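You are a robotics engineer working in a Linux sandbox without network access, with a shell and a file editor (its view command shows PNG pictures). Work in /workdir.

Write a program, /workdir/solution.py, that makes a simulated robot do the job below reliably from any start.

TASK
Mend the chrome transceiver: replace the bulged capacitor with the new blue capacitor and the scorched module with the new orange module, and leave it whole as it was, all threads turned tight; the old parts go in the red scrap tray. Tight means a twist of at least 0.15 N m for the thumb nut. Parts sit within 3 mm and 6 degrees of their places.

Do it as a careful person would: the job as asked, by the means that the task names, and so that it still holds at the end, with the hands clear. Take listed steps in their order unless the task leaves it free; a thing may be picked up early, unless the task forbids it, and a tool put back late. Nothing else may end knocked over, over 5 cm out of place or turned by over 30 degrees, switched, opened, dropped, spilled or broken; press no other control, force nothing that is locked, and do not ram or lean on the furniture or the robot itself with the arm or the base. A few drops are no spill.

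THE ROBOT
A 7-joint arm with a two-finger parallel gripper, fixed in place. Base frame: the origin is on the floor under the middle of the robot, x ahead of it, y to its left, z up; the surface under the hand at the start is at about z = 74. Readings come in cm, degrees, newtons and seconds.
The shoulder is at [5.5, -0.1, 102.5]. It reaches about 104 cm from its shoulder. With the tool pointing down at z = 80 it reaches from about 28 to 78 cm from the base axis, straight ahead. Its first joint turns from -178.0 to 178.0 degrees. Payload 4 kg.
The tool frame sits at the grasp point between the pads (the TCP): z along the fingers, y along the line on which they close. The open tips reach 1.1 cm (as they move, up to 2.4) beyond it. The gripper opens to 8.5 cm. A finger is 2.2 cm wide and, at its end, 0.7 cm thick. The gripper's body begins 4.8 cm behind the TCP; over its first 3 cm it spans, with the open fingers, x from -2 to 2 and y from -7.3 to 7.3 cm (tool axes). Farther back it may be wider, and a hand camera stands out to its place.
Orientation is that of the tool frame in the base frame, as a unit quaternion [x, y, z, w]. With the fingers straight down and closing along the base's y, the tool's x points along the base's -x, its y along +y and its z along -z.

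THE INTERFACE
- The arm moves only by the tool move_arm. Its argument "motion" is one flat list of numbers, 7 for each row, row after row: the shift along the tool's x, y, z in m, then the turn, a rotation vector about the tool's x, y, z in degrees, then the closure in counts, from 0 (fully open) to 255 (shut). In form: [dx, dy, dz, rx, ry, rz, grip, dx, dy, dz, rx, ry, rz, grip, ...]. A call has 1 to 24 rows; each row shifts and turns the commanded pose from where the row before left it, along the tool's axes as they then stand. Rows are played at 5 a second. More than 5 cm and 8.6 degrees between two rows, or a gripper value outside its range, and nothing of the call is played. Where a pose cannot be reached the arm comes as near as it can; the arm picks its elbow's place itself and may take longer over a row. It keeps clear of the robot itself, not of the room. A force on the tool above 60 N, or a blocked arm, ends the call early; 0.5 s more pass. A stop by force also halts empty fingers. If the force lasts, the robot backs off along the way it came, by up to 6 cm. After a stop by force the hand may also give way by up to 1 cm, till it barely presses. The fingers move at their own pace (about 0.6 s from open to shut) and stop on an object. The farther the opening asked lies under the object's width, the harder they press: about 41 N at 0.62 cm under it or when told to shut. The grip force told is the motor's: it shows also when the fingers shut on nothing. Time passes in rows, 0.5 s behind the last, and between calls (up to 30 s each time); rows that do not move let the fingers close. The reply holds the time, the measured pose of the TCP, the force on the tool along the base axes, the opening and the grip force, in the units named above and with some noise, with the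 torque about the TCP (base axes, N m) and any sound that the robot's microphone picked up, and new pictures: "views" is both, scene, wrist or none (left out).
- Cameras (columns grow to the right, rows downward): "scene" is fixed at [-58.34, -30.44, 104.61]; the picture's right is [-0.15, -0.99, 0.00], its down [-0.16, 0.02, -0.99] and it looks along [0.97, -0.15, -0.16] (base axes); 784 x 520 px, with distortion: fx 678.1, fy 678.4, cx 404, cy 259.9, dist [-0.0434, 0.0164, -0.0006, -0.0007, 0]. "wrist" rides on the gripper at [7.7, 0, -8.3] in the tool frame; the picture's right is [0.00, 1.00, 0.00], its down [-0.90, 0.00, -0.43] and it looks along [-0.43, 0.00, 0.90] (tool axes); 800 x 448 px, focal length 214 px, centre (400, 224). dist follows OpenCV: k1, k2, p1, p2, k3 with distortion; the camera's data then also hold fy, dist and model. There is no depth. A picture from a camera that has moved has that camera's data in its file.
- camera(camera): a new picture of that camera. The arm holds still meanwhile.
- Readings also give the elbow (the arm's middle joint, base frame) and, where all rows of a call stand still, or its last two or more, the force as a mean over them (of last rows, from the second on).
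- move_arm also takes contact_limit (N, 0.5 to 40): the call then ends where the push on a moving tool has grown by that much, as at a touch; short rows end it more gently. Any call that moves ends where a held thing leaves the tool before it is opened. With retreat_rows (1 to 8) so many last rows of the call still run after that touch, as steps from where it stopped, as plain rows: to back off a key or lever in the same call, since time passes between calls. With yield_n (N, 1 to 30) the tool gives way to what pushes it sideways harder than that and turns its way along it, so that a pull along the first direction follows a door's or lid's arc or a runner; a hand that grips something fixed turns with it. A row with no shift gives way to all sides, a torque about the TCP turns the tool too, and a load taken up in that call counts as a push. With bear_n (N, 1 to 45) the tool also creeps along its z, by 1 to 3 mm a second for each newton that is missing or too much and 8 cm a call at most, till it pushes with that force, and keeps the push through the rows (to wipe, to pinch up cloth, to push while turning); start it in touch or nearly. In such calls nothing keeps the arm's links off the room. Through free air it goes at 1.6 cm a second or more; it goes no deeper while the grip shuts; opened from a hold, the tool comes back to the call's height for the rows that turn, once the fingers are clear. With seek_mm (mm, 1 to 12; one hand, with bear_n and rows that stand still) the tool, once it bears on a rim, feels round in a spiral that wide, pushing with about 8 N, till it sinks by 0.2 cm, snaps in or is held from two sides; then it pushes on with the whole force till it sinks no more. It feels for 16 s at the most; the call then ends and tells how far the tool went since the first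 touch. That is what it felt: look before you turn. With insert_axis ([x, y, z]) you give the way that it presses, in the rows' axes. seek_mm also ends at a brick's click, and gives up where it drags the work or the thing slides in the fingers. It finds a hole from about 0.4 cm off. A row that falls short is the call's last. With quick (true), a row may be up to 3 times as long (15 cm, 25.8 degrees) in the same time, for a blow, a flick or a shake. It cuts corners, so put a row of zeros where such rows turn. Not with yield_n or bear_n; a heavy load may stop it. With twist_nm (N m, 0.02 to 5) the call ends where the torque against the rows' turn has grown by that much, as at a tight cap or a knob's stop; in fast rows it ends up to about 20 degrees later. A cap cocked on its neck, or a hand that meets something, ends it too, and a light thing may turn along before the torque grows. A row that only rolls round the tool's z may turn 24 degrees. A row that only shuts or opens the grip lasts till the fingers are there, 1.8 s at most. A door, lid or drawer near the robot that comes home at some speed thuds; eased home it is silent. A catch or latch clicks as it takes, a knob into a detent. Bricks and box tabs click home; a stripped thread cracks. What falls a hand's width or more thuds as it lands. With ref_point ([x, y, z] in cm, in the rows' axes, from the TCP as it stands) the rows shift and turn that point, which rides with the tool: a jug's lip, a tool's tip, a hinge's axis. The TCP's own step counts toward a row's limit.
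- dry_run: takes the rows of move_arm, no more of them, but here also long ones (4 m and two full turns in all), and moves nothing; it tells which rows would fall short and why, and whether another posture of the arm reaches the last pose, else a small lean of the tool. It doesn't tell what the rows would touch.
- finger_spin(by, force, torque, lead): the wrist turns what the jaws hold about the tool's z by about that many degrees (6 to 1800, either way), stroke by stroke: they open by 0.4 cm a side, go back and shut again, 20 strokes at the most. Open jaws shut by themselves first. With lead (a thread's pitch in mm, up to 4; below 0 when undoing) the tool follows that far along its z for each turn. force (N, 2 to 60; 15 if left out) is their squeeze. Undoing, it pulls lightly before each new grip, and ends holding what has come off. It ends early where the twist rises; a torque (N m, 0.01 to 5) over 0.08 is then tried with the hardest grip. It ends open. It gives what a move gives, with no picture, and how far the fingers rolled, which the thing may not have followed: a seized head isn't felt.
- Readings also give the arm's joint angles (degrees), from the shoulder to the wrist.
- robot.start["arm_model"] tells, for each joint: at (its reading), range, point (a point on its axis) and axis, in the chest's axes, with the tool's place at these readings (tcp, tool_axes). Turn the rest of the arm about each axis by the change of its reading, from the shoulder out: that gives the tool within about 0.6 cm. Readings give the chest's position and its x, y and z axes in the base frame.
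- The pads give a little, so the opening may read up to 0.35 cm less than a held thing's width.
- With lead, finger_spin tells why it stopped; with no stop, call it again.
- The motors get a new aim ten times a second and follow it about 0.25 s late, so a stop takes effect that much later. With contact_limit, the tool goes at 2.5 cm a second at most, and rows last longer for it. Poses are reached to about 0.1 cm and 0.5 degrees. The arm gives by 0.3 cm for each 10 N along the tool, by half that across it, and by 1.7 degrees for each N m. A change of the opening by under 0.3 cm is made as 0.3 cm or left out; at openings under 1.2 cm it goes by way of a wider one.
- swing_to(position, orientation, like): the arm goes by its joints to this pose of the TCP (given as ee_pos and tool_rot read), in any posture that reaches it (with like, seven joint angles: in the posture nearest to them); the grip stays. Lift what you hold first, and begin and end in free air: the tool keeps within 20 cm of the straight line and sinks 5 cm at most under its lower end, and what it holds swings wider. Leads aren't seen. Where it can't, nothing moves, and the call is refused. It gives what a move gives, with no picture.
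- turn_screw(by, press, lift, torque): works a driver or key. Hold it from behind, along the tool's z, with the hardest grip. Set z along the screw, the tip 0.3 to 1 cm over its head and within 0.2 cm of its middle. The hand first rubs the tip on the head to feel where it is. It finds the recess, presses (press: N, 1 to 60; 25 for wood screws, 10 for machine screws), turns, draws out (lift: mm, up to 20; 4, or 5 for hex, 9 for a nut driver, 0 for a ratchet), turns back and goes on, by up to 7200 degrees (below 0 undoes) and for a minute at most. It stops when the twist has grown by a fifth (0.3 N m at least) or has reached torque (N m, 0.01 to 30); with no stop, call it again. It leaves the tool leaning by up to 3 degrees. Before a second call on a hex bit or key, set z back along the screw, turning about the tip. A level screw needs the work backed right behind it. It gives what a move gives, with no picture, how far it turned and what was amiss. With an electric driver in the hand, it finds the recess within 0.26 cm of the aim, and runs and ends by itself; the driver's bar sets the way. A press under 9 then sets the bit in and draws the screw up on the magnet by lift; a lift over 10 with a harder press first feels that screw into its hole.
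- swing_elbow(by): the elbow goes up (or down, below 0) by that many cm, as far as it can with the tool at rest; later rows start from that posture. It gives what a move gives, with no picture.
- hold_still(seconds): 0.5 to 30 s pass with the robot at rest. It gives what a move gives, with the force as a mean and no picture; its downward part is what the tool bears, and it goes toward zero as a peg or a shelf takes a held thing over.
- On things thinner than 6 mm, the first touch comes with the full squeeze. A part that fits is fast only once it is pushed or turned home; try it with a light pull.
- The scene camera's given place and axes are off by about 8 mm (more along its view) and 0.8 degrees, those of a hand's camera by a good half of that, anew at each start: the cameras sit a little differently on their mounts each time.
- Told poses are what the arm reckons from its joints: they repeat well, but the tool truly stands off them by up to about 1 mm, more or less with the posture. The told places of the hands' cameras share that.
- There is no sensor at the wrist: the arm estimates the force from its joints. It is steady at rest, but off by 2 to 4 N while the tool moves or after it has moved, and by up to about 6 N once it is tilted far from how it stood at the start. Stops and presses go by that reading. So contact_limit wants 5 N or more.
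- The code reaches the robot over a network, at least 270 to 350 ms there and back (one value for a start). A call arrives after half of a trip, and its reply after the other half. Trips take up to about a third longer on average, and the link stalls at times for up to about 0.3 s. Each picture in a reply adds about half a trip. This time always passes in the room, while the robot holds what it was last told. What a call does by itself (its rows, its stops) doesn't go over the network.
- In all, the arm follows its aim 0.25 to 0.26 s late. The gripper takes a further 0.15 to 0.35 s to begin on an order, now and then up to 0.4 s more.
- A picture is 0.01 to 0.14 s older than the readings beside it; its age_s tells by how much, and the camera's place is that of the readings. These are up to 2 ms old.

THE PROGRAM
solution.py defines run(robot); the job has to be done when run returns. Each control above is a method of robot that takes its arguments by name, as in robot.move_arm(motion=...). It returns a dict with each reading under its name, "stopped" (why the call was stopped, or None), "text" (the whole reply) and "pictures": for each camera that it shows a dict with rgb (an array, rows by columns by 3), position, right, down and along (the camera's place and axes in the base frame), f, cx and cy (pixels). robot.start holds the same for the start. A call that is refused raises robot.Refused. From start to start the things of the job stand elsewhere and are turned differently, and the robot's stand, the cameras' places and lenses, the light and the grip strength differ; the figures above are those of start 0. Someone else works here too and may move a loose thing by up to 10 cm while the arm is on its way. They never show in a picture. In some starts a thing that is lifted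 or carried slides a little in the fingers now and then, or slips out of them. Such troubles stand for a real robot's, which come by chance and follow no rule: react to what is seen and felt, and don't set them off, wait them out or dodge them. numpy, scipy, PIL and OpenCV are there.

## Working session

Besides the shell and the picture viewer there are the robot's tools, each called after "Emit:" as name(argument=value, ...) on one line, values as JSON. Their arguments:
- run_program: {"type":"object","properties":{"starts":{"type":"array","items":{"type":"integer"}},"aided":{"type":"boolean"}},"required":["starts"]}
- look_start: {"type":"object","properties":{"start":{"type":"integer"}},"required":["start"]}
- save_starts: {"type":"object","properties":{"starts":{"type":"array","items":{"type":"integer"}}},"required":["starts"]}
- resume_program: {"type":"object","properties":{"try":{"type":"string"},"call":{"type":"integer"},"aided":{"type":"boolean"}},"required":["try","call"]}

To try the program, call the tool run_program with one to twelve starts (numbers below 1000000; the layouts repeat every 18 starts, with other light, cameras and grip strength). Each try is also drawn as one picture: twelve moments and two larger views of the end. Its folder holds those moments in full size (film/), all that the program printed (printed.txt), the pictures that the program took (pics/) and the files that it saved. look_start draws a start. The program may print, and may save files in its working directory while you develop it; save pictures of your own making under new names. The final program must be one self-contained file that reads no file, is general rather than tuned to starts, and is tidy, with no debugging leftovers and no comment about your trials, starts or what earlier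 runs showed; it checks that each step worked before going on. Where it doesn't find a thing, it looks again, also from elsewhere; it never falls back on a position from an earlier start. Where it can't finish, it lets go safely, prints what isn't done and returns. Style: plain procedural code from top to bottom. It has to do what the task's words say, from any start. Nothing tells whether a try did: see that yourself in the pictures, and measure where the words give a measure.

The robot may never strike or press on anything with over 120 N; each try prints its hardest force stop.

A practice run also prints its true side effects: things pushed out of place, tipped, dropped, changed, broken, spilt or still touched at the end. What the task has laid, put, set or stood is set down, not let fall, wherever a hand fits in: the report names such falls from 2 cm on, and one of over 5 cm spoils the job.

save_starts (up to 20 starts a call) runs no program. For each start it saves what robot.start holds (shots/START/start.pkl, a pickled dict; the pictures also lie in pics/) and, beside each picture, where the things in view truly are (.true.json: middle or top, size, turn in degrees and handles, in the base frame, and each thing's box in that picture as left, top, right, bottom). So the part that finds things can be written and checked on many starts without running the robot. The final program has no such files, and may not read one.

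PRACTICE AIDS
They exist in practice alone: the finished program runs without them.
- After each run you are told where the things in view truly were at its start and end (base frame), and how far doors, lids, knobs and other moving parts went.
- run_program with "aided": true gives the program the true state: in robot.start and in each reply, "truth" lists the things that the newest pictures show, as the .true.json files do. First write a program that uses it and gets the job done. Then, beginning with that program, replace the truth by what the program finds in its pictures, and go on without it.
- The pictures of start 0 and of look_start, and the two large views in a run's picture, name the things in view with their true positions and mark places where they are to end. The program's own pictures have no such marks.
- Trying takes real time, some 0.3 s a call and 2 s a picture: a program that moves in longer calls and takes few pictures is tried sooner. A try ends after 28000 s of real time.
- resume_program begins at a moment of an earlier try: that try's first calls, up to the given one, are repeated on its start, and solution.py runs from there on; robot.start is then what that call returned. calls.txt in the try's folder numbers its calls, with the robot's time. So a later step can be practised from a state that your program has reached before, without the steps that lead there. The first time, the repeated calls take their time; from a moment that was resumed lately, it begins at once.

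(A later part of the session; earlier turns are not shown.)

```bash
cd /workdir && cat build.sh && wc -l src/*.py && cat src/a_head.py src/b_arm.py
```

```text
#!/bin/bash
cd /workdir/src
if [ "$1" = final ]; then cat a_head.py b_arm.py c_see.py c_find.py d_plan.py e_job.py > ../solution.py
else (cat a_head.py b_arm.py c_see.py c_find.py d_plan.py e_job.py; echo; cat y_dev.py z_tail.py) > ../solution.py; fi
python -m pyflakes ../solution.py 2>/dev/null | grep -v redefinition; python -c "compile(open('../solution.py').read(),'s','exec')"
  157 src/a_head.py
  143 src/b_arm.py
  256 src/c_find.py
  254 src/c_see.py
  190 src/d_plan.py
  323 src/e_job.py
   91 src/y_dev.py
   33 src/z_tail.py
 1447 total
"""Mend the chrome transceiver: open it, change the capacitor and the module, and close it again.

Lengths are in cm and angles in degrees. Poses are 4 x 4 matrices in the work frame, which is laid
on the transceiver once it is found: x to the right, y away from the robot, z up from the floor.
A thing's own frame sits in the middle of its foot, and the fingers close along its y.
"""
from collections import namedtuple
from itertools import product
from types import SimpleNamespace

import cv2
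import numpy as np
from numpy.linalg import inv, norm
from scipy.spatial.transform import Rotation

BENCH = 74.0
CRUISE = 89.0
UPPER_ARM, FOREARM, WRIST_TO_TCP = 42.1, 31.4, 30.95
FULL_STRETCH = 72.8
FULL_OPENING = 8.51
FINGERTIP = 2.4

CHASSIS = (21.5, 16.4, 6.2)
OPEN_CHASSIS = (21.0, 16.0, 6.0)
KNOBS, BOARD = 1.4, 1.0
TRAY = (12.0, 8.5, 2.2)
TRAY_FLOOR = 0.4
BLOCK = (10.0, 5.1, 1.3)
BENCH_TINT = np.array([0.77, 1.0, 1.2])
MAP_CORNER, MAP_CELL, MAP_SHAPE = np.array([-44.0, -28.0]), 0.5, (88, 176)
SURVEY_SPOTS = ((22, -2), (0, -6), (-22, -2))
LOOKOUT = ((-37, -27), (42, 6))
BEHIND = 13.0

# size: length, width, height. pinch: width between the pads. hold: height of the TCP over the foot.
# seat: x, y, height of the foot and turn in the chassis. lead_in: the highest that a miss can end over
# the seat. rests: a part that stops lower than this over its seat has found it.
Part = namedtuple("Part", "size pinch hold seat lead_in rests")
PARTS = {
    "right nut": Part((2.7, 2.7, 2.5), 2.7, 3.2, (8.8, 0, 6.2, 90), 1.2, 0.8),
    "left nut": Part((2.7, 2.7, 2.5), 2.7, 3.2, (-8.8, 0, 6.2, 90), 1.2, 0.8),
    "cover": Part((21.5, 16.4, 1.4), 1.4, 5.1, (0, 0, 4.8, 180), 1.4, 0.25),
    "speaker": Part((10.2, 4.4, 1.7), 4.4, 2.6, (-4.1, 1.23, 3.8, 90), 1.2, 0.25),
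    "can": Part((4.9, 4.1, 3.1), 4.1, 3.8, (4.0, 1.23, 1.0, 180), 2.4, 0.9),
    "old capacitor": Part((1.8, 1.8, 2.7), 1.8, 3.8, (-4.1, 1.23, 1.0, 180), 0.6, 0.9),
    "new capacitor": Part((1.8, 1.8, 2.4), 1.8, 3.7, (-4.1, 1.23, 1.0, 180), 0.6, 0.9),
    "old module": Part((3.0, 2.0, 2.4), 2.0, 3.5, (4.0, 1.23, 1.0, 180), 0.8, 0.9),
    "new module": Part((3.0, 2.0, 2.4), 2.0, 3.5, (4.0, 1.23, 1.0, 180), 0.8, 0.9),
}
NUTS = ("right nut", "left nut")
NUT_NECK = (1.5, 1.2)
LATCHED = ("new capacitor", "new module", "can")
HANDLE = (7.5, 1.4, 4.4)
PITCH, TIGHT = 1.0, 0.25
SLIDE = 0.3
AIMS = ((0, 0), (0.2, 0), (-0.2, 0))

# goal: pose of the tool. width: between the pads. way: how the part is to rest when it is set down.
Grasp = namedtuple("Grasp", "goal width cost way")

S = SimpleNamespace()


class Mishap(Exception):
    """A step went wrong in a way that a fresh attempt may mend."""


class Stuck(Exception):
    """The job cannot be carried on."""


# ---------------------------------------------------------------- geometry

def pose(x=0.0, y=0.0, z=0.0, yaw=0.0, tilt=0.0):
    result = np.eye(4)
    result[:3, :3] = Rotation.from_euler("ZY", [yaw, tilt], degrees=True).as_matrix()
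    result[:3, 3] = x, y, z
    return result


def hand_pose(x, y, z, yaw, tilt=0.0):
    """The tool pointing down, its camera on the side that yaw names; tilt swings the fingers that way."""
    return pose(x, y, z, yaw) @ np.diag([1.0, -1.0, -1.0, 1.0]) @ pose(tilt=tilt)


def raised(frame, by):
    return pose(z=by) @ frame


def at_height(frame, z):
    return raised(frame, z - frame[2, 3])


def yaw_of(frame):
    x, y = (frame[1, 1], -frame[0, 1]) if abs(frame[2, 1]) < 0.7 else frame[:2, 0]
    return np.degrees(np.arctan2(y, x))


def is_upright(frame):
    return frame[2, 2] > 0.8


def is_lying(frame):
    return abs(frame[2, 2]) <= 0.8


def turn_between(first, second):
    return Rotation.from_matrix(first[:3, :3].T @ second[:3, :3]).as_rotvec(degrees=True)


def gap_between(first, second):
    return norm(first[:2, 3] - second[:2, 3])


def carried(frame, points):
    return points @ frame[:3, :3].T + frame[:3, 3]


def wrapped(angle):
    return (angle + 180) % 360 - 180


def rectangle(length, width, *heights):
    return np.array([(x * length / 2, y * width / 2, z) for z in heights for x, y in ((-1, -1), (1, -1), (1, 1), (-1, 1))])


def circle(diameter, *heights):
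    angles = np.radians(np.arange(0, 360, 15))
    return np.array([(diameter / 2 * np.cos(a), diameter / 2 * np.sin(a), z) for z in heights for a in angles])


def size_of(name):
    return TRAY if name == "tray" else PARTS[name].size


def middle_of(name, frame):
    return carried(frame, np.array([0, 0, size_of(name)[2] / 2]))


def solid_of(name):
    length, width, height = size_of(name)
    return np.vstack([circle(length, NUT_NECK[1], height), circle(NUT_NECK[0], 0)]) if name in NUTS else rectangle(length, width, 0, height)


def resting(name, frame):
    """The pose of a thing that is turned like frame and rests on the level z = 0, its middle over the origin."""
    return pose(*-middle_of(name, frame)[:2], -carried(frame, solid_of(name))[:, 2].min()) @ frame


def is_round(name):
    return size_of(name)[0] == size_of(name)[1]


def seat_of(name):
    return S.chassis @ pose(*PARTS[name].seat)


# ---------------------------------------------------------------- the arm

def posture(goal, stretch=71.3):
    """Joint angles that reach goal with the elbow up, or None where that comes close to a limit."""
    goal = S.world @ goal
    wrist = goal[:3, 3] - WRIST_TO_TCP * goal[:3, 2] - S.shoulder
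    span = norm(wrist)
    if not 29 < span < stretch:
        return None
    heading = np.degrees(np.arctan2(wrist[1], wrist[0]))
    elbow = np.arccos((span ** 2 - UPPER_ARM ** 2 - FOREARM ** 2) / (2 * UPPER_ARM * FOREARM))
    lift = np.arccos(wrist[2] / span) - np.arctan2(FOREARM * np.sin(elbow), UPPER_ARM + FOREARM * np.cos(elbow))
    lift, elbow = np.degrees([lift, elbow])
    rest = inv(pose(yaw=heading, tilt=lift + elbow)) @ goal @ pose(yaw=180)
    roll, bend, spin = Rotation.from_matrix(rest[:3, :3]).as_euler("ZYZ", degrees=True)
    if abs(roll) > 110 or not 12 < bend < 110 or abs(spin) > 150:
        return None
    return [heading, lift, 0.0, elbow, -roll, bend, -spin]


def tool():
    """The measured pose of the TCP."""
    result = pose(*S.reply["ee_pos"])
    result[:3, :3] = Rotation.from_quat(S.reply["tool_rot"]).as_matrix()
    return inv(S.world) @ result


def note(reply):
    """Keep a reply, and notice a part that has left the fingers."""
    S.reply = reply
    S.snapped = S.snapped or "snap" in reply["text"]
    if S.held and reply["width"] < S.held_width - 0.6:
        name = S.fallen = S.held
        S.held, S.aim = None, tool()
        S.place[name] = pose(*S.aim[:2, 3], BENCH, yaw_of(S.aim @ S.grasp))
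        raise Mishap(f"the {name} slipped out of the fingers")
    return reply


def play(rows, **options):
    return note(S.robot.move_arm(motion=[float(value) for row in rows for value in [*row, S.grip]], **options))


def move(goal, step=4.5, **options):
    """Go to goal in a straight line. Tells whether the tool got there without a stop."""
    start = S.aim
    turn, shift = turn_between(start, goal), goal[:3, 3] - start[:3, 3]
    count = int(max(1, np.ceil(norm(shift) / step), np.ceil(norm(turn) / 8)))
    rows = []
    for index in range(count):
        axes = start[:3, :3] @ Rotation.from_rotvec(turn * index / count, degrees=True).as_matrix()
        rows.append([*(axes.T @ shift / count / 100), *(turn / count)])
    for first in range(0, count, 24):
        reply = play(rows[first:first + 24], **options)
        if "out of reach" in reply["text"]:
            S.aim = tool()
            raise Mishap("a place was out of reach")
        if reply["stopped"]:
            done = (tool()[:3, 3] - start[:3, 3]) @ shift / max(shift @ shift, 1e-9)
            S.aim = pose(*(shift * (done - 1))) @ goal
            if not options:
                S.aim = tool()
                raise Mishap("the arm met something on its way")
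            return False
    off = tool()[:3, 3] - goal[:3, 3]
    S.aim = pose(*off) @ goal if norm(off) > 0.25 else goal
    return True


def rest(**options):
    return play([[0] * 6] * 2, **options)


def rise(height=CRUISE):
    if S.aim[2, 3] < height - 0.7:
        move(at_height(S.aim, height))


def swing(goal):
    """Go to goal by the joints. Tells whether the arm found a way."""
    joints, target = posture(goal, FULL_STRETCH), S.world @ goal
    if joints is None:
        return False
    try:
        note(S.robot.swing_to(position=target[:3, 3].tolist(), like=[float(angle) for angle in joints],
                              orientation=Rotation.from_matrix(target[:3, :3]).as_quat().tolist()))
    except S.robot.Refused:
        return False
    S.aim = goal
    if S.reply["stopped"] or norm(tool()[:3, 3] - goal[:3, 3]) > 1:
        S.aim = tool()
        raise Mishap("the arm met something on its way")
    return True


def travel(goal):
    """Go up, and across to goal, which has to be in free air; in stages where one swing won't do."""
    rise()
    if swing(goal):
        return
    for spot in np.linspace(S.aim[:2, 3], goal[:2, 3], 3):
        swing(hand_pose(*spot, CRUISE + 4, 90))
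    if not swing(goal):
        raise Mishap("a place was out of reach")


def lower(goal, expected, step=0.2):
    """Go down to goal or to a touch; a touch more than expected over goal is felt twice. Gives the height left."""
    before = None
    for _ in range(5):
        arrived = move(goal, step=step, contact_limit=6)
        left = tool()[2, 3] - goal[2, 3]
        if arrived and left > 0.25:
            continue
        if arrived:
            return 0.0
        if left <= expected or (before is not None and abs(left - before) < 0.15):
            break
        before = left
        move(raised(S.aim, 0.5))
    return left


def feel_in(force):
    """Bear on the held part and feel round for its seat, then ease off. Tells whether it found a hold."""
    reply = play([[0] * 6] * 3, bear_n=force, seek_mm=3)
    if not reply["stopped"]:
        play([[0] * 6] * 4, bear_n=4)
    S.aim = tool()
    return "sank" in reply["text"]


def open_to(width):
    S.held = None
    S.grip = int(round(np.clip(254 * (1 - width / FULL_OPENING), 0, 255)))
    play([[0] * 6])


def shut():
    S.grip = 255
    return play([[0] * 6])["width"]
```

```bash
cd /workdir && cat src/c_see.py
```

```text
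# ---------------------------------------------------------------- pictures

# What a thing shows of itself: the tone of its pixels and its convex pieces. Of a chrome thing only
# the top counts, since its sides mirror the bench.
LOOKS = {
    "cover": ("thing", [rectangle(21.5, 16.4, 1.4)]),
    "fallen cover": ("grey", [rectangle(21.5, 16.4, 1.4)]),
    "far cover": ("dim", [rectangle(21.5, 16.4, 1.4)]),
    "chassis": ("green", [rectangle(20.4, 15.75, 6.0)]),
    "nut": ("grey", [circle(2.7, 1.8, 2.5)]),
    "tipped nut": ("grey", [circle(2.7, NUT_NECK[1], 2.5), circle(NUT_NECK[0], 0, NUT_NECK[1])]),
    "speaker": ("grey", [rectangle(6.0, 4.4, 0.2, 1.5), rectangle(10.2, 2.2, 0.2)]),
    "can": ("grey", [rectangle(4.9, 4.1, 3.1)]),
    "new capacitor": ("grey", [circle(1.45, 2.4)]),
    "tipped capacitor": ("blue", [circle(1.8, 0.3, 2.35)]),
    "old capacitor": ("dull", [circle(1.8, 0, 2.6)]),
    "new module": ("orange", [rectangle(3.0, 2.0, 0, 2.4)]),
    "old module": ("dull", [rectangle(3.0, 2.0, 0, 2.4)]),
    "tray": ("red", [rectangle(*TRAY[:2], TRAY[2])]),
    "block": ("wood", [rectangle(*BLOCK[:2], 0, BLOCK[2])]),
}


def ways_to_rest(name):
    """The ways in which a thing may come to rest: (its looks, its pose on the level z = 0, the turns to try)."""
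    on_end, inverted, half_turn = pose(tilt=90), pose(tilt=180), range(0, 180, 6)
    ways = [("nut" if name in NUTS else name, pose(), [0] if is_round(name) else half_turn)]
    if name in NUTS:
        ways += [("tipped nut", turn, range(0, 360, 12)) for turn in (on_end, pose(tilt=63))]
        ways += [("tipped nut", inverted, [0])]
    elif name == "new capacitor":
        ways += [("tipped capacitor", on_end, half_turn), ("tipped capacitor", inverted, [0])]
    elif name == "old capacitor":
        ways += [(name, on_end, half_turn)]
    elif name.endswith("module"):
        ways += [(name, on_end, half_turn), (name, on_end @ pose(yaw=90), half_turn)]
    return [(kind, resting(name, turn), yaws) for kind, turn, yaws in ways]


def view_of(reply):
    """The hand camera's picture in a reply, with what is needed to measure in it."""
    picture = reply["pictures"]["wrist"]
    told = np.eye(4)
    told[:3] = np.column_stack([picture[key] for key in ("right", "down", "along", "position")])
    return SimpleNamespace(rgb=picture["rgb"].astype(np.float32), told=told, focal=picture["f"], tones={},
                           middle=np.array([picture["cx"], picture["cy"]]) - 0.5, opening=reply["width"],
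                           from_tool=inv(told) @ S.world @ tool(), aim=S.aim, seated=set(S.seated))


def camera_of(view):
    return inv(S.world) @ view.told @ S.mount


def pixels_of(view, points, camera=None):
    local = carried(inv(camera_of(view) if camera is None else camera), points)
    return view.focal * local[..., :2] / np.maximum(local[..., 2:], 0.5) + view.middle


def sample(image, pixels):
    pixels = np.clip(pixels, -100, 2000).astype(np.float32)
    return cv2.remap(image, pixels[..., 0], pixels[..., 1], cv2.INTER_LINEAR)


def ramp(value, low, high):
    return np.clip((value - low) / (high - low), 0, 1)


def balance_colours(view):
    """Set the gains that give the blue bench its standard tint, whatever the light."""
    colours = cv2.blur(view.rgb, (5, 5))[::4, ::4].reshape(-1, 3) + 6
    red, green, blue = colours.T
    blueness = (blue - red) / (blue + red)
    likely = (blueness > 0.08) & (blueness < 0.3) & (blue > 1.03 * green) & (green > 50)
    if likely.sum() > 200:
        bench = colours[likely & (abs(blueness - np.percentile(blueness[likely], 65)) < 0.015)]
        S.gains = (BENCH_TINT / np.median(bench / bench[:, 1:2], axis=0)).astype(np.float32)


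def tone_of(view, tone):
    """For each pixel, from 0 to 1, how well it has the named tone."""
    if not view.tones:
        red, green, blue = ((cv2.GaussianBlur(view.rgb, (0, 0), 0.8) + 6) * S.gains).transpose(2, 0, 1)
        blueness, redness = (blue - red) / (blue + red), (red - green) / (red + green)
        yellowing = (green - blue) / np.maximum(red - blue, 10)
        tones = view.tones
        tones["green"] = ramp((green - np.maximum(red, blue)) / green, 0.03, 0.18)
        tones["blue"] = ramp((blue - green) / blue, 0.27, 0.4)
        tones["bare"] = ramp(blueness, 0.15, 0.19) * ramp((blue - green) / blue, 0.06, 0.1) * (1 - tones["blue"])
        tones["thing"] = ramp(blueness, 0.18, 0.09)
        warm = ramp(blueness, -0.08, -0.18)
        tones["grey"] = tones["thing"] * (1 - warm) * (1 - tones["green"])
        tones["red"] = ramp(redness, 0.12, 0.25) * ramp(yellowing, 0.25, 0.12)
        tones["wood"] = warm * ramp(yellowing, 0.15, 0.3)
        orange = tones["wood"] * np.maximum(ramp(redness, 0.1, 0.16), ramp(yellowing, 0.57, 0.5))
        level = np.average(blue, weights=tones["bare"] + 1e-6)
        glare = ramp(np.minimum(red, blue) / level, 1.0, 1.2)
        tones["bench"] = tones["bare"] * ramp((blue - green) / blue, 0.26, 0.22) * ramp(blue / level, 0.45, 0.6)
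        tones["dim"] = tones["grey"] * (1 - 0.7 * ramp(np.minimum(red, blue) / level, 1.1, 1.35))
        tones["orange"] = np.maximum(orange, glare * cv2.dilate(orange, np.ones((25, 25))))
        tones["coloured"] = abs(blueness)
        tones["dull"] = 1 - np.maximum(tones["red"], tones["bare"])
    return view.tones[tone]


def changes_between(view, earlier):
    """For each pixel, from 0 to 1, how much it differs from an earlier view from the same place."""
    now, before = (cv2.GaussianBlur(each.rgb, (0, 0), 1.0) + 10 for each in (view, earlier))
    now *= np.median(before / now, axis=(0, 1))
    near = np.ones((3, 3))
    return ramp(np.maximum(now / cv2.dilate(before, near), cv2.erode(before, near) / now).max(axis=2), 1.1, 1.3)


def fill_hull(mask, pixels, value=0):
    cv2.fillConvexPoly(mask, cv2.convexHull(np.clip(pixels, -3000, 3000).round().astype(np.int32)), value)


def clear_of(view, boxes=()):
    """Mask of the pixels that show neither the hand nor one of the boxes."""
    mask = np.ones(view.rgb.shape[:2], np.float32)
    points = hand_points(view.opening)
    fingers, knuckles = points[:, 2] > -2, (points[:, 2] < -1) & (points[:, 2] > -7.5)
    palm = knuckles & (points[:, 2] < -4.6)
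    for part in [part & (side * points[:, 1] > 0) for part in (fingers, knuckles) for side in (-1, 1)] + [palm]:
        fill_hull(mask, pixels_of(view, carried(view.from_tool, points[part]), S.mount))
    mask = cv2.erode(mask, np.ones((9, 9)), borderValue=0)
    for frame, length, width, height in boxes:
        fill_hull(mask, pixels_of(view, carried(frame, rectangle(length + 0.3, width + 0.3, 0, height))))
    return mask


def ground_grid(corner, cell, shape, z):
    columns, rows = np.meshgrid(np.arange(shape[1]), np.arange(shape[0]))
    return np.dstack([corner[0] + cell * columns, corner[1] + cell * rows, np.full(shape, z)])


def search(view, kind, near, radius, yaws, boxes=(), tone=None):
    """Slide and turn the thing's outline over the picture. Gives how well it fits at best, and where."""
    tone = tone or LOOKS[kind][0]
    pieces = [carried(pose(*-near[:2, 3], 0) @ near, piece) for piece in LOOKS[kind][1]]
    extent = max(norm(piece[:, :2], axis=1).max() for piece in pieces)
    level = pieces[0][:, 2].max() * 0.75 + pieces[0][:, 2].min() * 0.25
    cell, border = max(extent / 36, 0.1), 0.7 + extent / 12
    half, reach = int((extent + border) / cell) + 1, int(radius / cell)
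    size = 2 * (half + reach) + 1
    corner = near[:2, 3] - cell * (half + reach)
    pixels = pixels_of(view, ground_grid(corner, cell, (size, size), level))
    seen = sample(clear_of(view, boxes), pixels)
    shown = sample(tone_of(view, tone), pixels) * seen
    if S.bench is not None:
        over_bench = np.zeros_like(shown)
        fill_hull(over_bench, (S.bench - corner) / cell, 1)
        shown *= over_bench
    best = -1.0, near
    for yaw in yaws:
        inside = np.zeros((2 * half + 1, 2 * half + 1), np.uint8)
        for piece in pieces:
            fill_hull(inside, carried(pose(yaw=yaw), piece)[:, :2] / cell + half, 1)
        around = (cv2.distanceTransform(1 - inside, cv2.DIST_L2, 3) * cell < border) & (inside == 0)
        fit = 0
        for region, sign in ((inside, 1), (around, -1)):
            weights = (region / region.sum()).astype(np.float32)
            share = cv2.matchTemplate(seen, weights, cv2.TM_CCORR)
            unseen = np.maximum(0.6 - share, 0)
            fit = fit + sign * (cv2.matchTemplate(shown, weights, cv2.TM_CCORR) + unseen * (sign < 0)) / (share + unseen)
        _, top, _, (column, row) = cv2.minMaxLoc(fit)
        if top > best[0]:
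            spot = near[:2, 3] + cell * (np.array([column, row]) - reach)
            best = top, pose(*spot, 0, yaw) @ pose(*-near[:2, 3], 0) @ near
    return best


def outline_of(view, pieces, frame):
    """Points on the thing's outline as the view shows it, in the thing's frame, and the way out at each."""
    flat = [pixels_of(view, carried(frame, piece)).astype(np.float32) for piece in pieces]
    points, normals = [], []
    for index, piece in enumerate(pieces):
        corners = cv2.convexHull(flat[index], returnPoints=False).ravel()
        for first, second in zip(corners, np.roll(corners, -1)):
            side = flat[index][second] - flat[index][first]
            count = int(np.clip(norm(side) / 3, 1, 60))
            for share in (np.arange(count) + 0.5) / count:
                points.append(piece[first] + share * (piece[second] - piece[first]))
                normals.append(np.array([side[1], -side[0]]) / max(norm(side), 1e-6))
    points, normals = np.array(points), np.array(normals)
    outside = pixels_of(view, carried(frame, points)) + normals
    free = [all(cv2.pointPolygonTest(cv2.convexHull(piece), tuple(map(float, spot)), False) < 0 for piece in flat)
            for spot in outside]
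    return points[free], normals[free]


def edges_of(view, pieces, tone, frame, reach, mask):
    """Where the picture has the outline's points, up to reach pixels off. Also gives how many are in view."""
    points, normals = outline_of(view, pieces, frame)
    pixels = pixels_of(view, carried(frame, points))
    steps = np.arange(-reach - 3, reach + 3.1, 0.5)
    lines = pixels[:, None] + steps[:, None] * normals[:, None]
    colours = sum(sample(view.rgb, lines + side * normals[:, None, ::-1] * (1, -1)) for side in (-1, 0, 1)) / 3
    if tone == "green":
        colours = colours @ [[-1], [2], [-1]]
    slope = norm(colours[:, 8:-4] - colours[:, 4:-8], axis=2)
    in_view = sample(mask, lines)
    in_view = np.minimum(in_view[:, :-12], in_view[:, 12:]) > 0.9
    tones = sample(tone_of(view, tone), lines)
    change = np.maximum(tones[:, :-12] - tones[:, 12:], 0) * in_view
    rows, at = np.arange(len(points)), np.argmax((np.sqrt(slope) * change)[:, 1:-1], axis=1) + 1
    for _ in range(3):
        at = np.clip(at + np.sign(slope[rows, at + 1] - slope[rows, at - 1]).astype(int)
                     * (np.maximum(slope[rows, at + 1], slope[rows, at - 1]) > slope[rows, at]), 1, slope.shape[1] - 2)
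    before, peak, after = (slope[rows, at + k] for k in (-1, 0, 1))
    found = (change[rows, at] > 0.3) & (peak > 5) & (peak >= np.maximum(before, after))
    offsets = steps[at + 6] + 0.25 * (after - before) / np.maximum(2 * peak - before - after, 1e-6)
    edges = (pixels + offsets[:, None] * normals)[found]
    return points[found], edges, normals[found], in_view[:, in_view.shape[1] // 2].sum()


def twist(values):
    result = pose(*values[:3])
    result[:3, :3] = Rotation.from_rotvec(values[3:], degrees=True).as_matrix()
    return result


def fit_outline(views, kind, frame, reaches=(5, 3, 2), boxes=(), rise_by=0.0, lean_by=0.0, calibrate=False):
    """Fit a thing's outline to the edges in the views. Gives its pose and the share of the outline that agrees.

    The thing slides and turns on its level; it may also be off in height by rise_by and lean by
    lean_by. With calibrate, the camera's true seat on the hand is worked out at the same time.
    """
    tone, pieces = LOOKS[kind]
    masks = [clear_of(view, boxes) for view in views]
    start, mount = frame, S.mount
    spread = np.array([5, 5, rise_by, lean_by, lean_by, 30] + calibrate * [0.5, 0.5, 0.5, 0.5, 0.5, 0.5])

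    def placed(values):
        values = values * spread
        about = pose(*start[:3, 3])
        return about @ twist(values[:6]) @ inv(about) @ start, mount @ twist(values[6:]) if calibrate else mount

    def misses(values):
        thing, seat = placed(values)
        return np.concatenate([((pixels_of(view, carried(thing, points), inv(S.world) @ view.told @ seat) - edges)
                                * normals).sum(axis=1) for view, (points, edges, normals, _) in zip(views, matches)])

    values = np.zeros(len(spread))
    for reach in reaches:
        matches = [edges_of(view, pieces, tone, frame, reach, mask) for view, mask in zip(views, masks)]
        for _ in range(4):
            miss = misses(values)
            slopes = np.column_stack([(misses(values + 1e-3 * unit) - miss) / 1e-3 for unit in np.eye(len(values))])
            weighted = slopes.T / (1 + (miss / (0.25 * reach)) ** 2) / 4
            values = values - np.linalg.solve(weighted @ slopes + np.eye(len(values)), weighted @ miss + values)
        frame, S.mount = placed(values)
    return frame, (abs(misses(values)) < 1.2).sum() / max(sum(match[3] for match in matches), 8)
```

```bash
cd /workdir && cat src/c_find.py
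```

```text
# ---------------------------------------------------------------- finding things

def snap():
    return view_of(rest(views="wrist"))


def look(x, y, height, yaw=90):
    """Bring the camera over a spot of the bench, or as near as the arm gets, and take a picture."""
    spot = np.clip([x, y], *LOOKOUT)
    inward = carried(inv(S.world), S.shoulder)[:2] - spot
    for back in (0, 2, -2, 4, -4, 7, -7, 10, -10, 15, -15, 20, 25):
        for tilt in (6, 14):
            camera = hand_pose(*(spot + back * inward / norm(inward)), BENCH + height, yaw, tilt)
            goal = camera @ pose(-7.7, 0, 8.3)
            goal = at_height(goal, max(goal[2, 3], CRUISE))
            if posture(goal) is not None:
                travel(goal)
                return snap()
    raise Mishap("a place was out of reach")


def overlook(spot):
    """Take a wide view straight down from high over a spot, the camera on the side away from the robot."""
    x, y = spot - S.shoulder[:2]
    travel(pose(*S.shoulder[:2], 0, np.degrees(np.arctan2(y, x))) @ hand_pose(np.clip(np.hypot(x, y), 40, 55), 0, BENCH + 32, 0, 25))
    return snap()


def bench_in(view):
    """The outline of the bench top as far as a view shows it."""
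    grid = ground_grid(camera_of(view)[:2, 3] - 70, 1.0, (140, 140), BENCH)
    bare = sample(tone_of(view, "bench") * clear_of(view), pixels_of(view, grid)) > 0.5
    bare = cv2.morphologyEx(bare.astype(np.uint8), cv2.MORPH_OPEN, np.ones((4, 4)))
    return cv2.convexHull(grid[bare > 0][:, :2].astype(np.float32))[:, 0] if bare.any() else np.zeros((3, 2))


def lay_work_frame(cover):
    cover = S.world @ cover
    away = cover[:2, 1] @ (cover[:2, 3] - S.shoulder[:2]) > 0
    S.world, S.bench = at_height(cover, 0) @ pose(yaw=0 if away else 180), None
    S.aim, S.chassis = tool(), pose(z=BENCH)


def find_transceiver():
    """Lay the work frame on the transceiver, and learn from its cover how the camera sits on the hand."""
    S.world, S.mount = np.eye(4), np.eye(4)
    S.aim, view, before = tool(), snap(), None
    for attempt in range(5):
        balance_colours(view)
        S.bench = bench_in(view)
        score, frame = search(view, "far cover", pose(*camera_of(view)[:2, 3], BENCH + 4.8), 55, range(0, 180, 5))
        if score > 0.42 and before is not None and gap_between(frame, before) < 8:
            break
        way, before = frame[:2, 3] - S.aim[:2, 3], frame
        view = overlook(S.aim[:2, 3] + way * (1 if score > 0.45 else min(1, 6 * attempt / norm(way))))
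    else:
        raise Mishap("the transceiver is nowhere to be seen")
    lay_work_frame(frame)
    view = look(0, 0, 30)
    balance_colours(view)
    score, frame = search(view, "cover", pose(z=BENCH + 4.8), 12, range(-90, 90, 2))
    if score < 0.55:
        raise Mishap("the transceiver could not be made out")
    lay_work_frame(frame)
    views = [view, look(0, -1, 32, 20), look(0, -1, 32, 160), look(14, -2, 27), look(-14, -2, 27)]
    frame, share = fit_outline(views, "cover", pose(z=BENCH + 4.8), (12, 8, 4, 2, 2), calibrate=True)
    if share < 0.45:
        raise Mishap("the transceiver could not be made out")
    lay_work_frame(frame)


def find_chassis():
    """Measure where the transceiver stands now, by its cover or by its open rim."""
    kind, level = ("cover", 4.8) if "cover" in S.seated else ("chassis", 0.0)
    for aside, height in ((0, 28), (0, 28), (6, 36), (-6, 36), (0, 28)):
        view = look(S.chassis[0, 3] + aside, S.chassis[1, 3], height)
        score, frame = search(view, kind, raised(S.chassis, level), 13, range(-30, 31, 2))
        if score > 0.4:
            frame, share = fit_outline([view], kind, frame, (8, 4, 2))
            moved = gap_between(frame, S.chassis)
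            S.chassis = at_height(frame, BENCH)
            if share > 0.45 and moved < 2:
                S.chassis_view = view
                return
    raise Mishap("the transceiver could not be made out")


def hiding(name):
    """The known things that could be taken for the named one."""
    boxes = [(S.chassis, *CHASSIS), (S.chassis @ pose(0, -KNOBS), *CHASSIS[:2], 4.5)]
    if "cover" in S.seated:
        boxes.append((S.chassis, CHASSIS[0] - 1, 3.0, 9.2))
    for other, frame in S.place.items():
        if other not in (name, "tray"):
            boxes += boxes_of(other, frame)
    return boxes


def best_of(matches):
    return max(matches, key=lambda match: match[0])


def sight(view, name, spot, radius):
    """The best match of a loose thing within radius of a spot: (score, pose)."""
    return best_of(search(view, kind, pose(*spot, BENCH) @ way, radius, yaws, hiding(name)) for kind, way, yaws in ways_to_rest(name))


def colour_on_top(view, name, frame):
    """How strongly coloured the middle of a new part's top looks, where the white mark should be."""
    length, _, height = PARTS[name].size
    lines = np.array([[(x * length, y, height) for x in np.linspace(-0.25, 0.25, 7)] for y in np.linspace(-0.4, 0.4, 9)])
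    return sample(tone_of(view, "coloured"), pixels_of(view, carried(frame, lines))).mean(axis=1).min()


def mark_up(name, frame, views):
    """Turn a new part's pose end for end unless its z runs to the end with the white mark."""
    about = pose(z=1.325 if is_round(name) else PARTS[name].size[2] / 2)
    other = frame @ about @ pose(tilt=180) @ inv(about)
    if not is_lying(frame):
        plain = is_upright(frame) and max(colour_on_top(view, name, frame) for view in views) > 0.2
        return other if plain else frame
    colours = []
    for way in (frame, other):
        view = look(*(middle_of(name, way) + 15 * way[:3, 2])[:2], 24, np.degrees(np.arctan2(way[1, 2], way[0, 2])) % 180 - 90)
        colours.append(colour_on_top(view, name, way))
    return frame if colours[0] < colours[1] else other


def settle(views, name, kind, frame):
    """Fit a thing's outline on the level of the bench, unless it plainly rests on something higher."""
    boxes, spot = hiding(name), middle_of(name, frame)[:2]
    lifted, share = fit_outline(views, kind, frame, (7, 4, 2), boxes, rise_by=2)
    on_block = clearance(np.array([[*spot, BENCH]]), S.fixtures) < 0
    rise_by = lifted[2, 3] - frame[2, 3]
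    if rise_by > (0.3 if on_block else 0.9):
        return lifted, share - 0.3 * (not on_block)
    return fit_outline(views, kind, raised(lifted, -rise_by), (3, 2), boxes)


def measure(name, spot):
    """Take two close views of a thing near a spot. Gives its pose, or None where it is not there."""
    height = 30 if name == "cover" else 24
    first = look(spot[0] - 5, spot[1], height)
    score, frame = sight(first, name, spot, 12)
    if score < 0.4:
        return None
    spot = middle_of(name, frame)[:2]
    second = look(spot[0] + 5, spot[1], height)
    if norm(camera_of(first)[:2, 3] - spot) > 8:
        first = look(spot[0] - 5, spot[1], height)
    views, fits = [first, second], []
    for kind, way, yaws in ways_to_rest(name):
        score, frame = best_of(search(view, kind, pose(*spot, BENCH) @ way, 2, yaws, hiding(name)) for view in views)
        if score > 0.5:
            frame, share = settle(views, name, kind, frame)
            if share > 0.5:
                fits.append((score + share, frame))
    if not fits:
        return None
    frame = best_of(fits)[1]
    return mark_up(name, frame, views) if name.startswith("new") else frame


def guesses(name):
    """Spots where a thing may be: where it was last, then what wide views of the bench suggest."""
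    if name in S.place:
        spot = middle_of(name, S.place[name])[:2]
        yield spot
        yield spot - (0, 6)
    for x, y in SURVEY_SPOTS:
        score, frame = sight(look(x, y, 36), name, (x, y), 24)
        if score > 0.35:
            yield middle_of(name, frame)[:2]


def locate(name):
    """Find a loose thing afresh."""
    for spot in guesses(name):
        frame = measure(name, spot)
        if frame is None:
            continue
        if is_upright(frame) and name in S.place and abs(wrapped(yaw_of(frame) - yaw_of(S.place[name]))) > 90:
            frame = frame @ pose(yaw=180)
        S.place[name] = frame
        return
    raise Mishap(f"the {name} is nowhere to be seen")


def find_in_transceiver(name):
    """Where a fallen part lies in or on the transceiver, going by what has changed since the last look at it."""
    earlier = S.chassis_view
    travel(earlier.aim)
    view = snap()
    tone_of(view, "bare")
    view.tones["changed"] = changes_between(view, earlier) * clear_of(earlier)
    boxes = boxes_of(name, seat_of(name)) if name in earlier.seated else []
    floor = raised(S.chassis, CHASSIS[2] if "cover" in S.seated else BOARD)
    score, frame = best_of(search(view, kind, floor @ way, 10, yaws, boxes, "changed") for kind, way, yaws in ways_to_rest(name))
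    if score > 0.35:
        return frame
    if boxes:
        return seat_of(name)
    raise Mishap(f"the {name} is nowhere to be seen")


def find_fallen_cover():
    """The pose of the cover after a fall: flat on the bench, on top of the chassis or leaning on it."""
    x, y = S.place["cover"][:2, 3]
    views = [look(x + aside, y, 34) for aside in (-8, 8)]
    boxes = [box for name, frame in S.place.items() if name not in ("cover", "tray") for box in boxes_of(name, frame)]
    fits = []
    for height, tilt in ((0, 0), (5.5, 0), (3, 17), (3, -17)):
        near = pose(x, y, BENCH + height, 0, tilt)
        _, frame = best_of(search(view, "fallen cover", near, 12, range(-90, 90, 5), boxes) for view in views)
        fits.append(fit_outline(views, "fallen cover", frame, (12, 8, 4, 2), boxes, rise_by=3, lean_by=15)[::-1])
    share, frame = best_of(fits)
    if share < 0.3:
        raise Mishap("the cover is nowhere to be seen")
    return frame


def map_bench(views):
    """Map the bare bench top, and take its outline: nothing is looked for beyond that."""
    grid = ground_grid(MAP_CORNER, MAP_CELL, MAP_SHAPE, BENCH)
    bare = np.zeros(MAP_SHAPE, np.uint8)
    for view in views:
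        bare |= sample(tone_of(view, "bare") * clear_of(view, hiding("tray")), pixels_of(view, grid)) > 0.5
    S.bare = cv2.medianBlur(bare, 3)
    wide = cv2.morphologyEx(S.bare, cv2.MORPH_OPEN, np.ones((11, 11)), borderValue=0)
    points = grid[cv2.erode(wide, np.ones((3, 3))) > 0][:, :2]
    S.bench = cv2.convexHull(np.vstack([points, points * (1, 0) + (0, BEHIND + 5)]).astype(np.float32))[:, 0]


def survey():
    """Map the bench, and find the tray, the new parts and the wooden blocks on it."""
    views = [look(x, y, 36) for x, y in SURVEY_SPOTS]
    map_bench(views)
    for name in ("tray", "new module", "new capacitor"):
        score, frame = best_of(sight(view, name, spot, 24) for view, spot in zip(views, SURVEY_SPOTS))
        if score > 0.45:
            S.place[name] = frame
            for box, length, width, _ in boxes_of(name, frame):
                corners = carried(box, rectangle(length + 1.5, width + 1.5, 0))
                fill_hull(S.bare, (corners[:, :2] - MAP_CORNER) / MAP_CELL, 1)
    S.fixtures.clear()
    for view, spot in zip(views, SURVEY_SPOTS):
        for _ in range(2):
            boxes = hiding("block") + S.fixtures
            score, frame = search(view, "block", pose(*spot, BENCH), 22, range(0, 180, 6), boxes)
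            if score > 0.6:
                S.fixtures.append((fit_outline(views, "block", frame, boxes=boxes)[0], *BLOCK))
    locate("tray")
    locate("new module")
    find_chassis()
```

```bash
cd /workdir && cat src/d_plan.py
```

```text
# ---------------------------------------------------------------- room for the hand and the parts

def hand_points(opening):
    """Points on the outside of the hand, in the tool frame."""
    half = opening / 2
    tip = np.interp(opening, [3, 4, 6, FULL_OPENING], [2.4, 2.26, 1.9, 1.1])
    slabs = [(-1.1, 1.1, (half, half + 0.7), tip), (-1.9, 1.9, (half + 1, half + 2, half + 3), -2.2),
             (-1.9, 1.9, (half + 4,), -4.5), (-2, 2, (6.9,), -7), (-2, 2, (0, 2, 4.3), -4.8)]
    slabs += [(-1.1, 1.1, (half, half + 1.35), z) for z in (tip - 0.5, 0.5, -0.6, -1.7)]
    slabs += [(-5.4, 0, (0, 1.6), z) for z in (-8.3, -12)] + [(6, 9.6, (0, 1.4), z) for z in (-8, -11.6)]
    slabs += [(-3.7, 3.7, (0, 3), z) for z in (-10, -14, -19, -24)] + [(0, 8, (0, 4.5), -13.7)]
    return np.array([(x, side * y, z) for back, front, ys, z in slabs
                     for x in np.linspace(back, front, 3) for y in ys for side in (-1, 1)])


def walls_of(frame, length, width, height, wall):
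    return ([(frame @ pose(side * (length - wall) / 2), wall, width, height) for side in (-1, 1)]
            + [(frame @ pose(0, side * (width - wall) / 2), length, wall, height) for side in (-1, 1)])


def boxes_of(name, frame):
    """A loose thing as upright boxes: (pose, length, width, height)."""
    if name == "tray":
        return walls_of(frame, *TRAY, 0.6)
    if is_upright(frame):
        return [(frame, *PARTS[name].size)] + ([(frame, *HANDLE)] if name == "cover" else [])
    level = pose(yaw=yaw_of(frame))
    points = carried(inv(level) @ frame, solid_of(name))
    low, high = points.min(axis=0), points.max(axis=0)
    return [(level @ pose(*(low + high)[:2] / 2, low[2]), *(high - low))]


def obstacles(leave_out=None):
    """All that the hand must keep clear of, as boxes."""
    boxes = [(S.chassis @ pose(0, -(CHASSIS[1] + KNOBS) / 2), CHASSIS[0] - 3, KNOBS, 4.5), *S.fixtures]
    boxes += [(S.chassis @ pose(PARTS[name].seat[0]), 1.0, 1.0, 7.4) for name in NUTS]
    if "cover" in S.seated:
        boxes.append((S.chassis, *CHASSIS))
    else:
        boxes += walls_of(S.chassis, *OPEN_CHASSIS, 0.4) + [(S.chassis, *OPEN_CHASSIS[:2], BOARD)]
        boxes += [(at_height(seat_of("speaker"), BENCH) @ pose(side * 4.1), 0.8, 0.8, 5.0) for side in (-1, 1)]
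        boxes += [(seat_of("can"), 4.9, 4.1, 0.5), (seat_of("new capacitor"), 2.2, 2.2, 0.5)]
    for name, frame in {**S.place, **{name: seat_of(name) for name in S.seated}}.items():
        if name != leave_out:
            boxes += boxes_of(name, frame)
    return boxes


def clearance(points, boxes):
    """The least distance from the points to the boxes, each taken as standing on the bench."""
    least = np.inf
    for frame, length, width, height in boxes:
        local = carried(inv(frame), points)
        out = np.column_stack([abs(local[:, 0]) - length / 2, abs(local[:, 1]) - width / 2, local[:, 2] - height])
        least = min(least, (norm(np.maximum(out, 0), axis=1) + np.minimum(out.max(axis=1), 0)).min())
    return least


def hand_room(goal, opening, boxes):
    """How much room the hand has at goal; below zero it would touch something or can't get there."""
    if posture(goal) is None or posture(at_height(goal, CRUISE)) is None:
        return -9.0
    points = carried(goal, hand_points(opening))
    behind = BEHIND - points[:, 1].max()
    return min(clearance(points, boxes), behind, 5 * (points[:, 2].min() - BENCH))


def upright_grasps(name, frame):
    """Grasps of a standing part. That of no cost is the one for putting it in."""
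    part = PARTS[name]
    turns = range(0, 360, 15 if is_round(name) else 90 if name.endswith(("module", "can")) else 180)
    offsets = [(0, 0)] if is_round(name) else product((0, 0.8, -0.8), (0, 0.5))
    for (aside, higher), turn, tilt in product(offsets, turns, (0, -12, 12, -24, 24, -36, 36)):
        crosswise = not is_round(name) and turn % 180 == 90
        goal = frame @ pose(yaw=turn) @ hand_pose(aside, 0, part.hold - 1.4 + higher, 0, tilt) @ pose(z=-1.4)
        cost = abs(tilt) / 150 + (abs(aside) + higher) / 8 + 0.01 * crosswise
        yield Grasp(goal, part.size[0] if crosswise else part.pinch, cost and cost + 0.4, pose())


def tip_pose(x, lift, yaw, tilt):
    """The tool with the middle of its fingertips at x, and their lower corners at the height lift."""
    return hand_pose(x, 0, lift + 1.1 * np.sin(np.radians(abs(tilt))), yaw, tilt) @ pose(z=-FINGERTIP)


def plain_grasps(name, frame):
    """Grasps by which a part is moved just as it lies."""
    box, length, width, _ = boxes_of(name, frame)[0]
    turns = range(0, 360, 30 if is_round(name) and not is_lying(frame) else 90)
    for turn, tilt, lift in product(turns, (0, -20, 20), (0.25, 0.5, 0.8, 1.2)):
        across = length if turn % 180 == 90 else width
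        rolls_out = is_round(name) and is_lying(frame) and turn % 180 == 0 and lift > width / 2 - 0.3
        if across < 6 and not rolls_out:
            cost = 0.9 + abs(tilt) / 200 + lift / 2 + 0.3 * (across > min(length, width))
            yield Grasp(box @ tip_pose(0, lift, turn, tilt), across, cost, resting(name, frame))


def righting_grasps(name, frame):
    """Slanting grasps that leave room to set a tipped part down a quarter turn nearer to upright."""
    box, length, width, _ = boxes_of(name, frame)[0]
    for turn in range(0, 360, 30 if is_round(name) and not is_lying(frame) else 90):
        side = box @ pose(yaw=turn)
        if is_lying(frame) and side[:3, 0] @ frame[:3, 2] > -0.5:
            continue
        along, across = (width, length) if turn % 180 == 90 else (length, width)
        after = pose() if is_lying(frame) else resting(name, pose(tilt=90) @ inv(side) @ frame)
        for (yaw, tilt), lift in product(((180, -28), (180, -35), (180, -42), (0, 45)), (0.25, 0.5)):
            x = min(along / 2, 1.2) - 0.35 - 1.1 * np.cos(np.radians(tilt))
            yield Grasp(side @ tip_pose(x, lift, yaw, tilt), across, 0.2 + abs(abs(tilt) - 38) / 100 + lift / 2 + tilt / 900, after)


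def grasps_of(name, frame):
    if is_upright(frame):
        return list(upright_grasps(name, frame))
    return [*plain_grasps(name, frame), *([] if name.startswith("old") else righting_grasps(name, frame))]


def best_grasp(name, grasps, play_rooms=(1.2, 0.6)):
    """The grasp with the most room and its opening; across the last one if it can be, which sets a part straight."""
    boxes, choices = obstacles(name), []
    for grasp, play_room in product(grasps, play_rooms):
        room = hand_room(grasp.goal, grasp.width + play_room, boxes)
        if room > -0.1:
            as_before = abs(grasp.goal[:3, 1] @ S.pinched_along.get(name, np.zeros(3)))
            merit = min(room, 0.8) + 0.1 * play_room - grasp.cost - 0.15 * as_before - abs(posture(grasp.goal)[6]) / 2000
            choices.append((merit, grasp, grasp.width + play_room))
    if not choices:
        raise Mishap(f"the hand has no room to take the {name}")
    return best_of(choices)[1:]


def room_map(boxes):
    """For each cell of the bench map, how far it is from the nearest box or anything else but bare bench."""
    free = S.bare.astype(np.uint8)
    for frame, length, width, _ in boxes + [(S.place["tray"], *TRAY), (S.chassis, *CHASSIS)]:
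        fill_hull(free, (carried(frame, rectangle(length, width, 0))[:, :2] - MAP_CORNER) / MAP_CELL)
    return cv2.distanceTransform(np.pad(free, 1), cv2.DIST_L2, 5)[1:-1, 1:-1] * MAP_CELL


def footprint(name, z=0.0):
    length, width, _ = PARTS[name].size
    return np.array([(x * length / 2, y * width / 2, z) for x in np.linspace(-1, 1, 7) for y in np.linspace(-1, 1, 7)])


def free_spot(name, grasp, opening, way):
    """Where a part that sits in the hand as grasp tells can rest in that way, with room to take it again."""
    width = PARTS[name].size[1]
    kept = [box for other, frame in S.kept_for.items() if other != name for box in boxes_of(other, frame)]
    for margin, boxes in ((1.0, obstacles(name) + kept), (0.4, obstacles(name) + kept), (0.4, obstacles(name))):
        rooms = room_map(boxes)
        rows, columns = np.nonzero(rooms[::2, ::2] > width / 2 + margin - 0.5)
        spots = MAP_CORNER + 2 * MAP_CELL * np.column_stack([columns, rows])
        options = []
        for yaw in range(0, 360, 90 if name in ("cover", "speaker", "can") else 30):
            cells = (spots[:, None] + carried(pose(yaw=yaw), footprint(name))[:, :2] - MAP_CORNER) / MAP_CELL
            cells = np.clip(cells.round().astype(int), 0, np.array(rooms.shape[::-1]) - 1)
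            room = rooms[cells[..., 1], cells[..., 0]].min(axis=1)
            turn = norm(turn_between(S.aim, pose(yaw=yaw) @ way @ inv(grasp)))
            merit = np.minimum(room, 3.0) - 0.05 * norm(spots - S.chassis[:2, 3], axis=1) - turn / 150
            options += [(merit[index], *spots[index], yaw) for index in np.nonzero(room > margin)[0]]
        for _, x, y, yaw in sorted(options, reverse=True):
            frame = pose(x, y, BENCH, yaw) @ way
            if x < LOOKOUT[0][0] + 4 or hand_room(frame @ inv(grasp), opening, boxes) < margin:
                continue
            if any(cost <= (0 if is_upright(way) else 0.5) and hand_room(goal, pinch + 1.2, boxes) > margin
                   for goal, pinch, cost, _ in grasps_of(name, frame)):
                return frame
    raise Stuck(f"there is no free place for the {name}")


def tray_spot(name):
    """Where in the tray to stand the held part, clear of the rim and of what is there."""
    boxes, best = obstacles(), None
    for x, y, yaw, tilt in product(np.arange(-3.5, 3.6), (-1.5, 0, 1.5), range(0, 360, 30), (0, 12, -12, 24, -24)):
        frame = S.place["tray"] @ pose(x, y, TRAY_FLOOR + abs(tilt) / 45, yaw, tilt) @ S.way
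        goal = frame @ inv(S.grasp)
        body = carried(frame, np.vstack([footprint(name), footprint(name, PARTS[name].size[2])]))
        room = min(clearance(body, boxes), hand_room(goal, S.held_width + 0.8, boxes))
        merit = min(room, 1.2) - abs(tilt) / 40 + 0.05 * abs(x) - norm(turn_between(S.aim, goal)) / 600
        if room > 0.2 and (best is None or merit > best[0]):
            best = merit, frame
    if best is None:
        raise Mishap("the tray is out of reach")
    return best[1]


def in_tray(name):
    spot = carried(inv(S.place["tray"]), middle_of(name, S.place[name]))
    return abs(spot[0]) < TRAY[0] / 2 - 0.8 and abs(spot[1]) < TRAY[1] / 2 - 0.8
```

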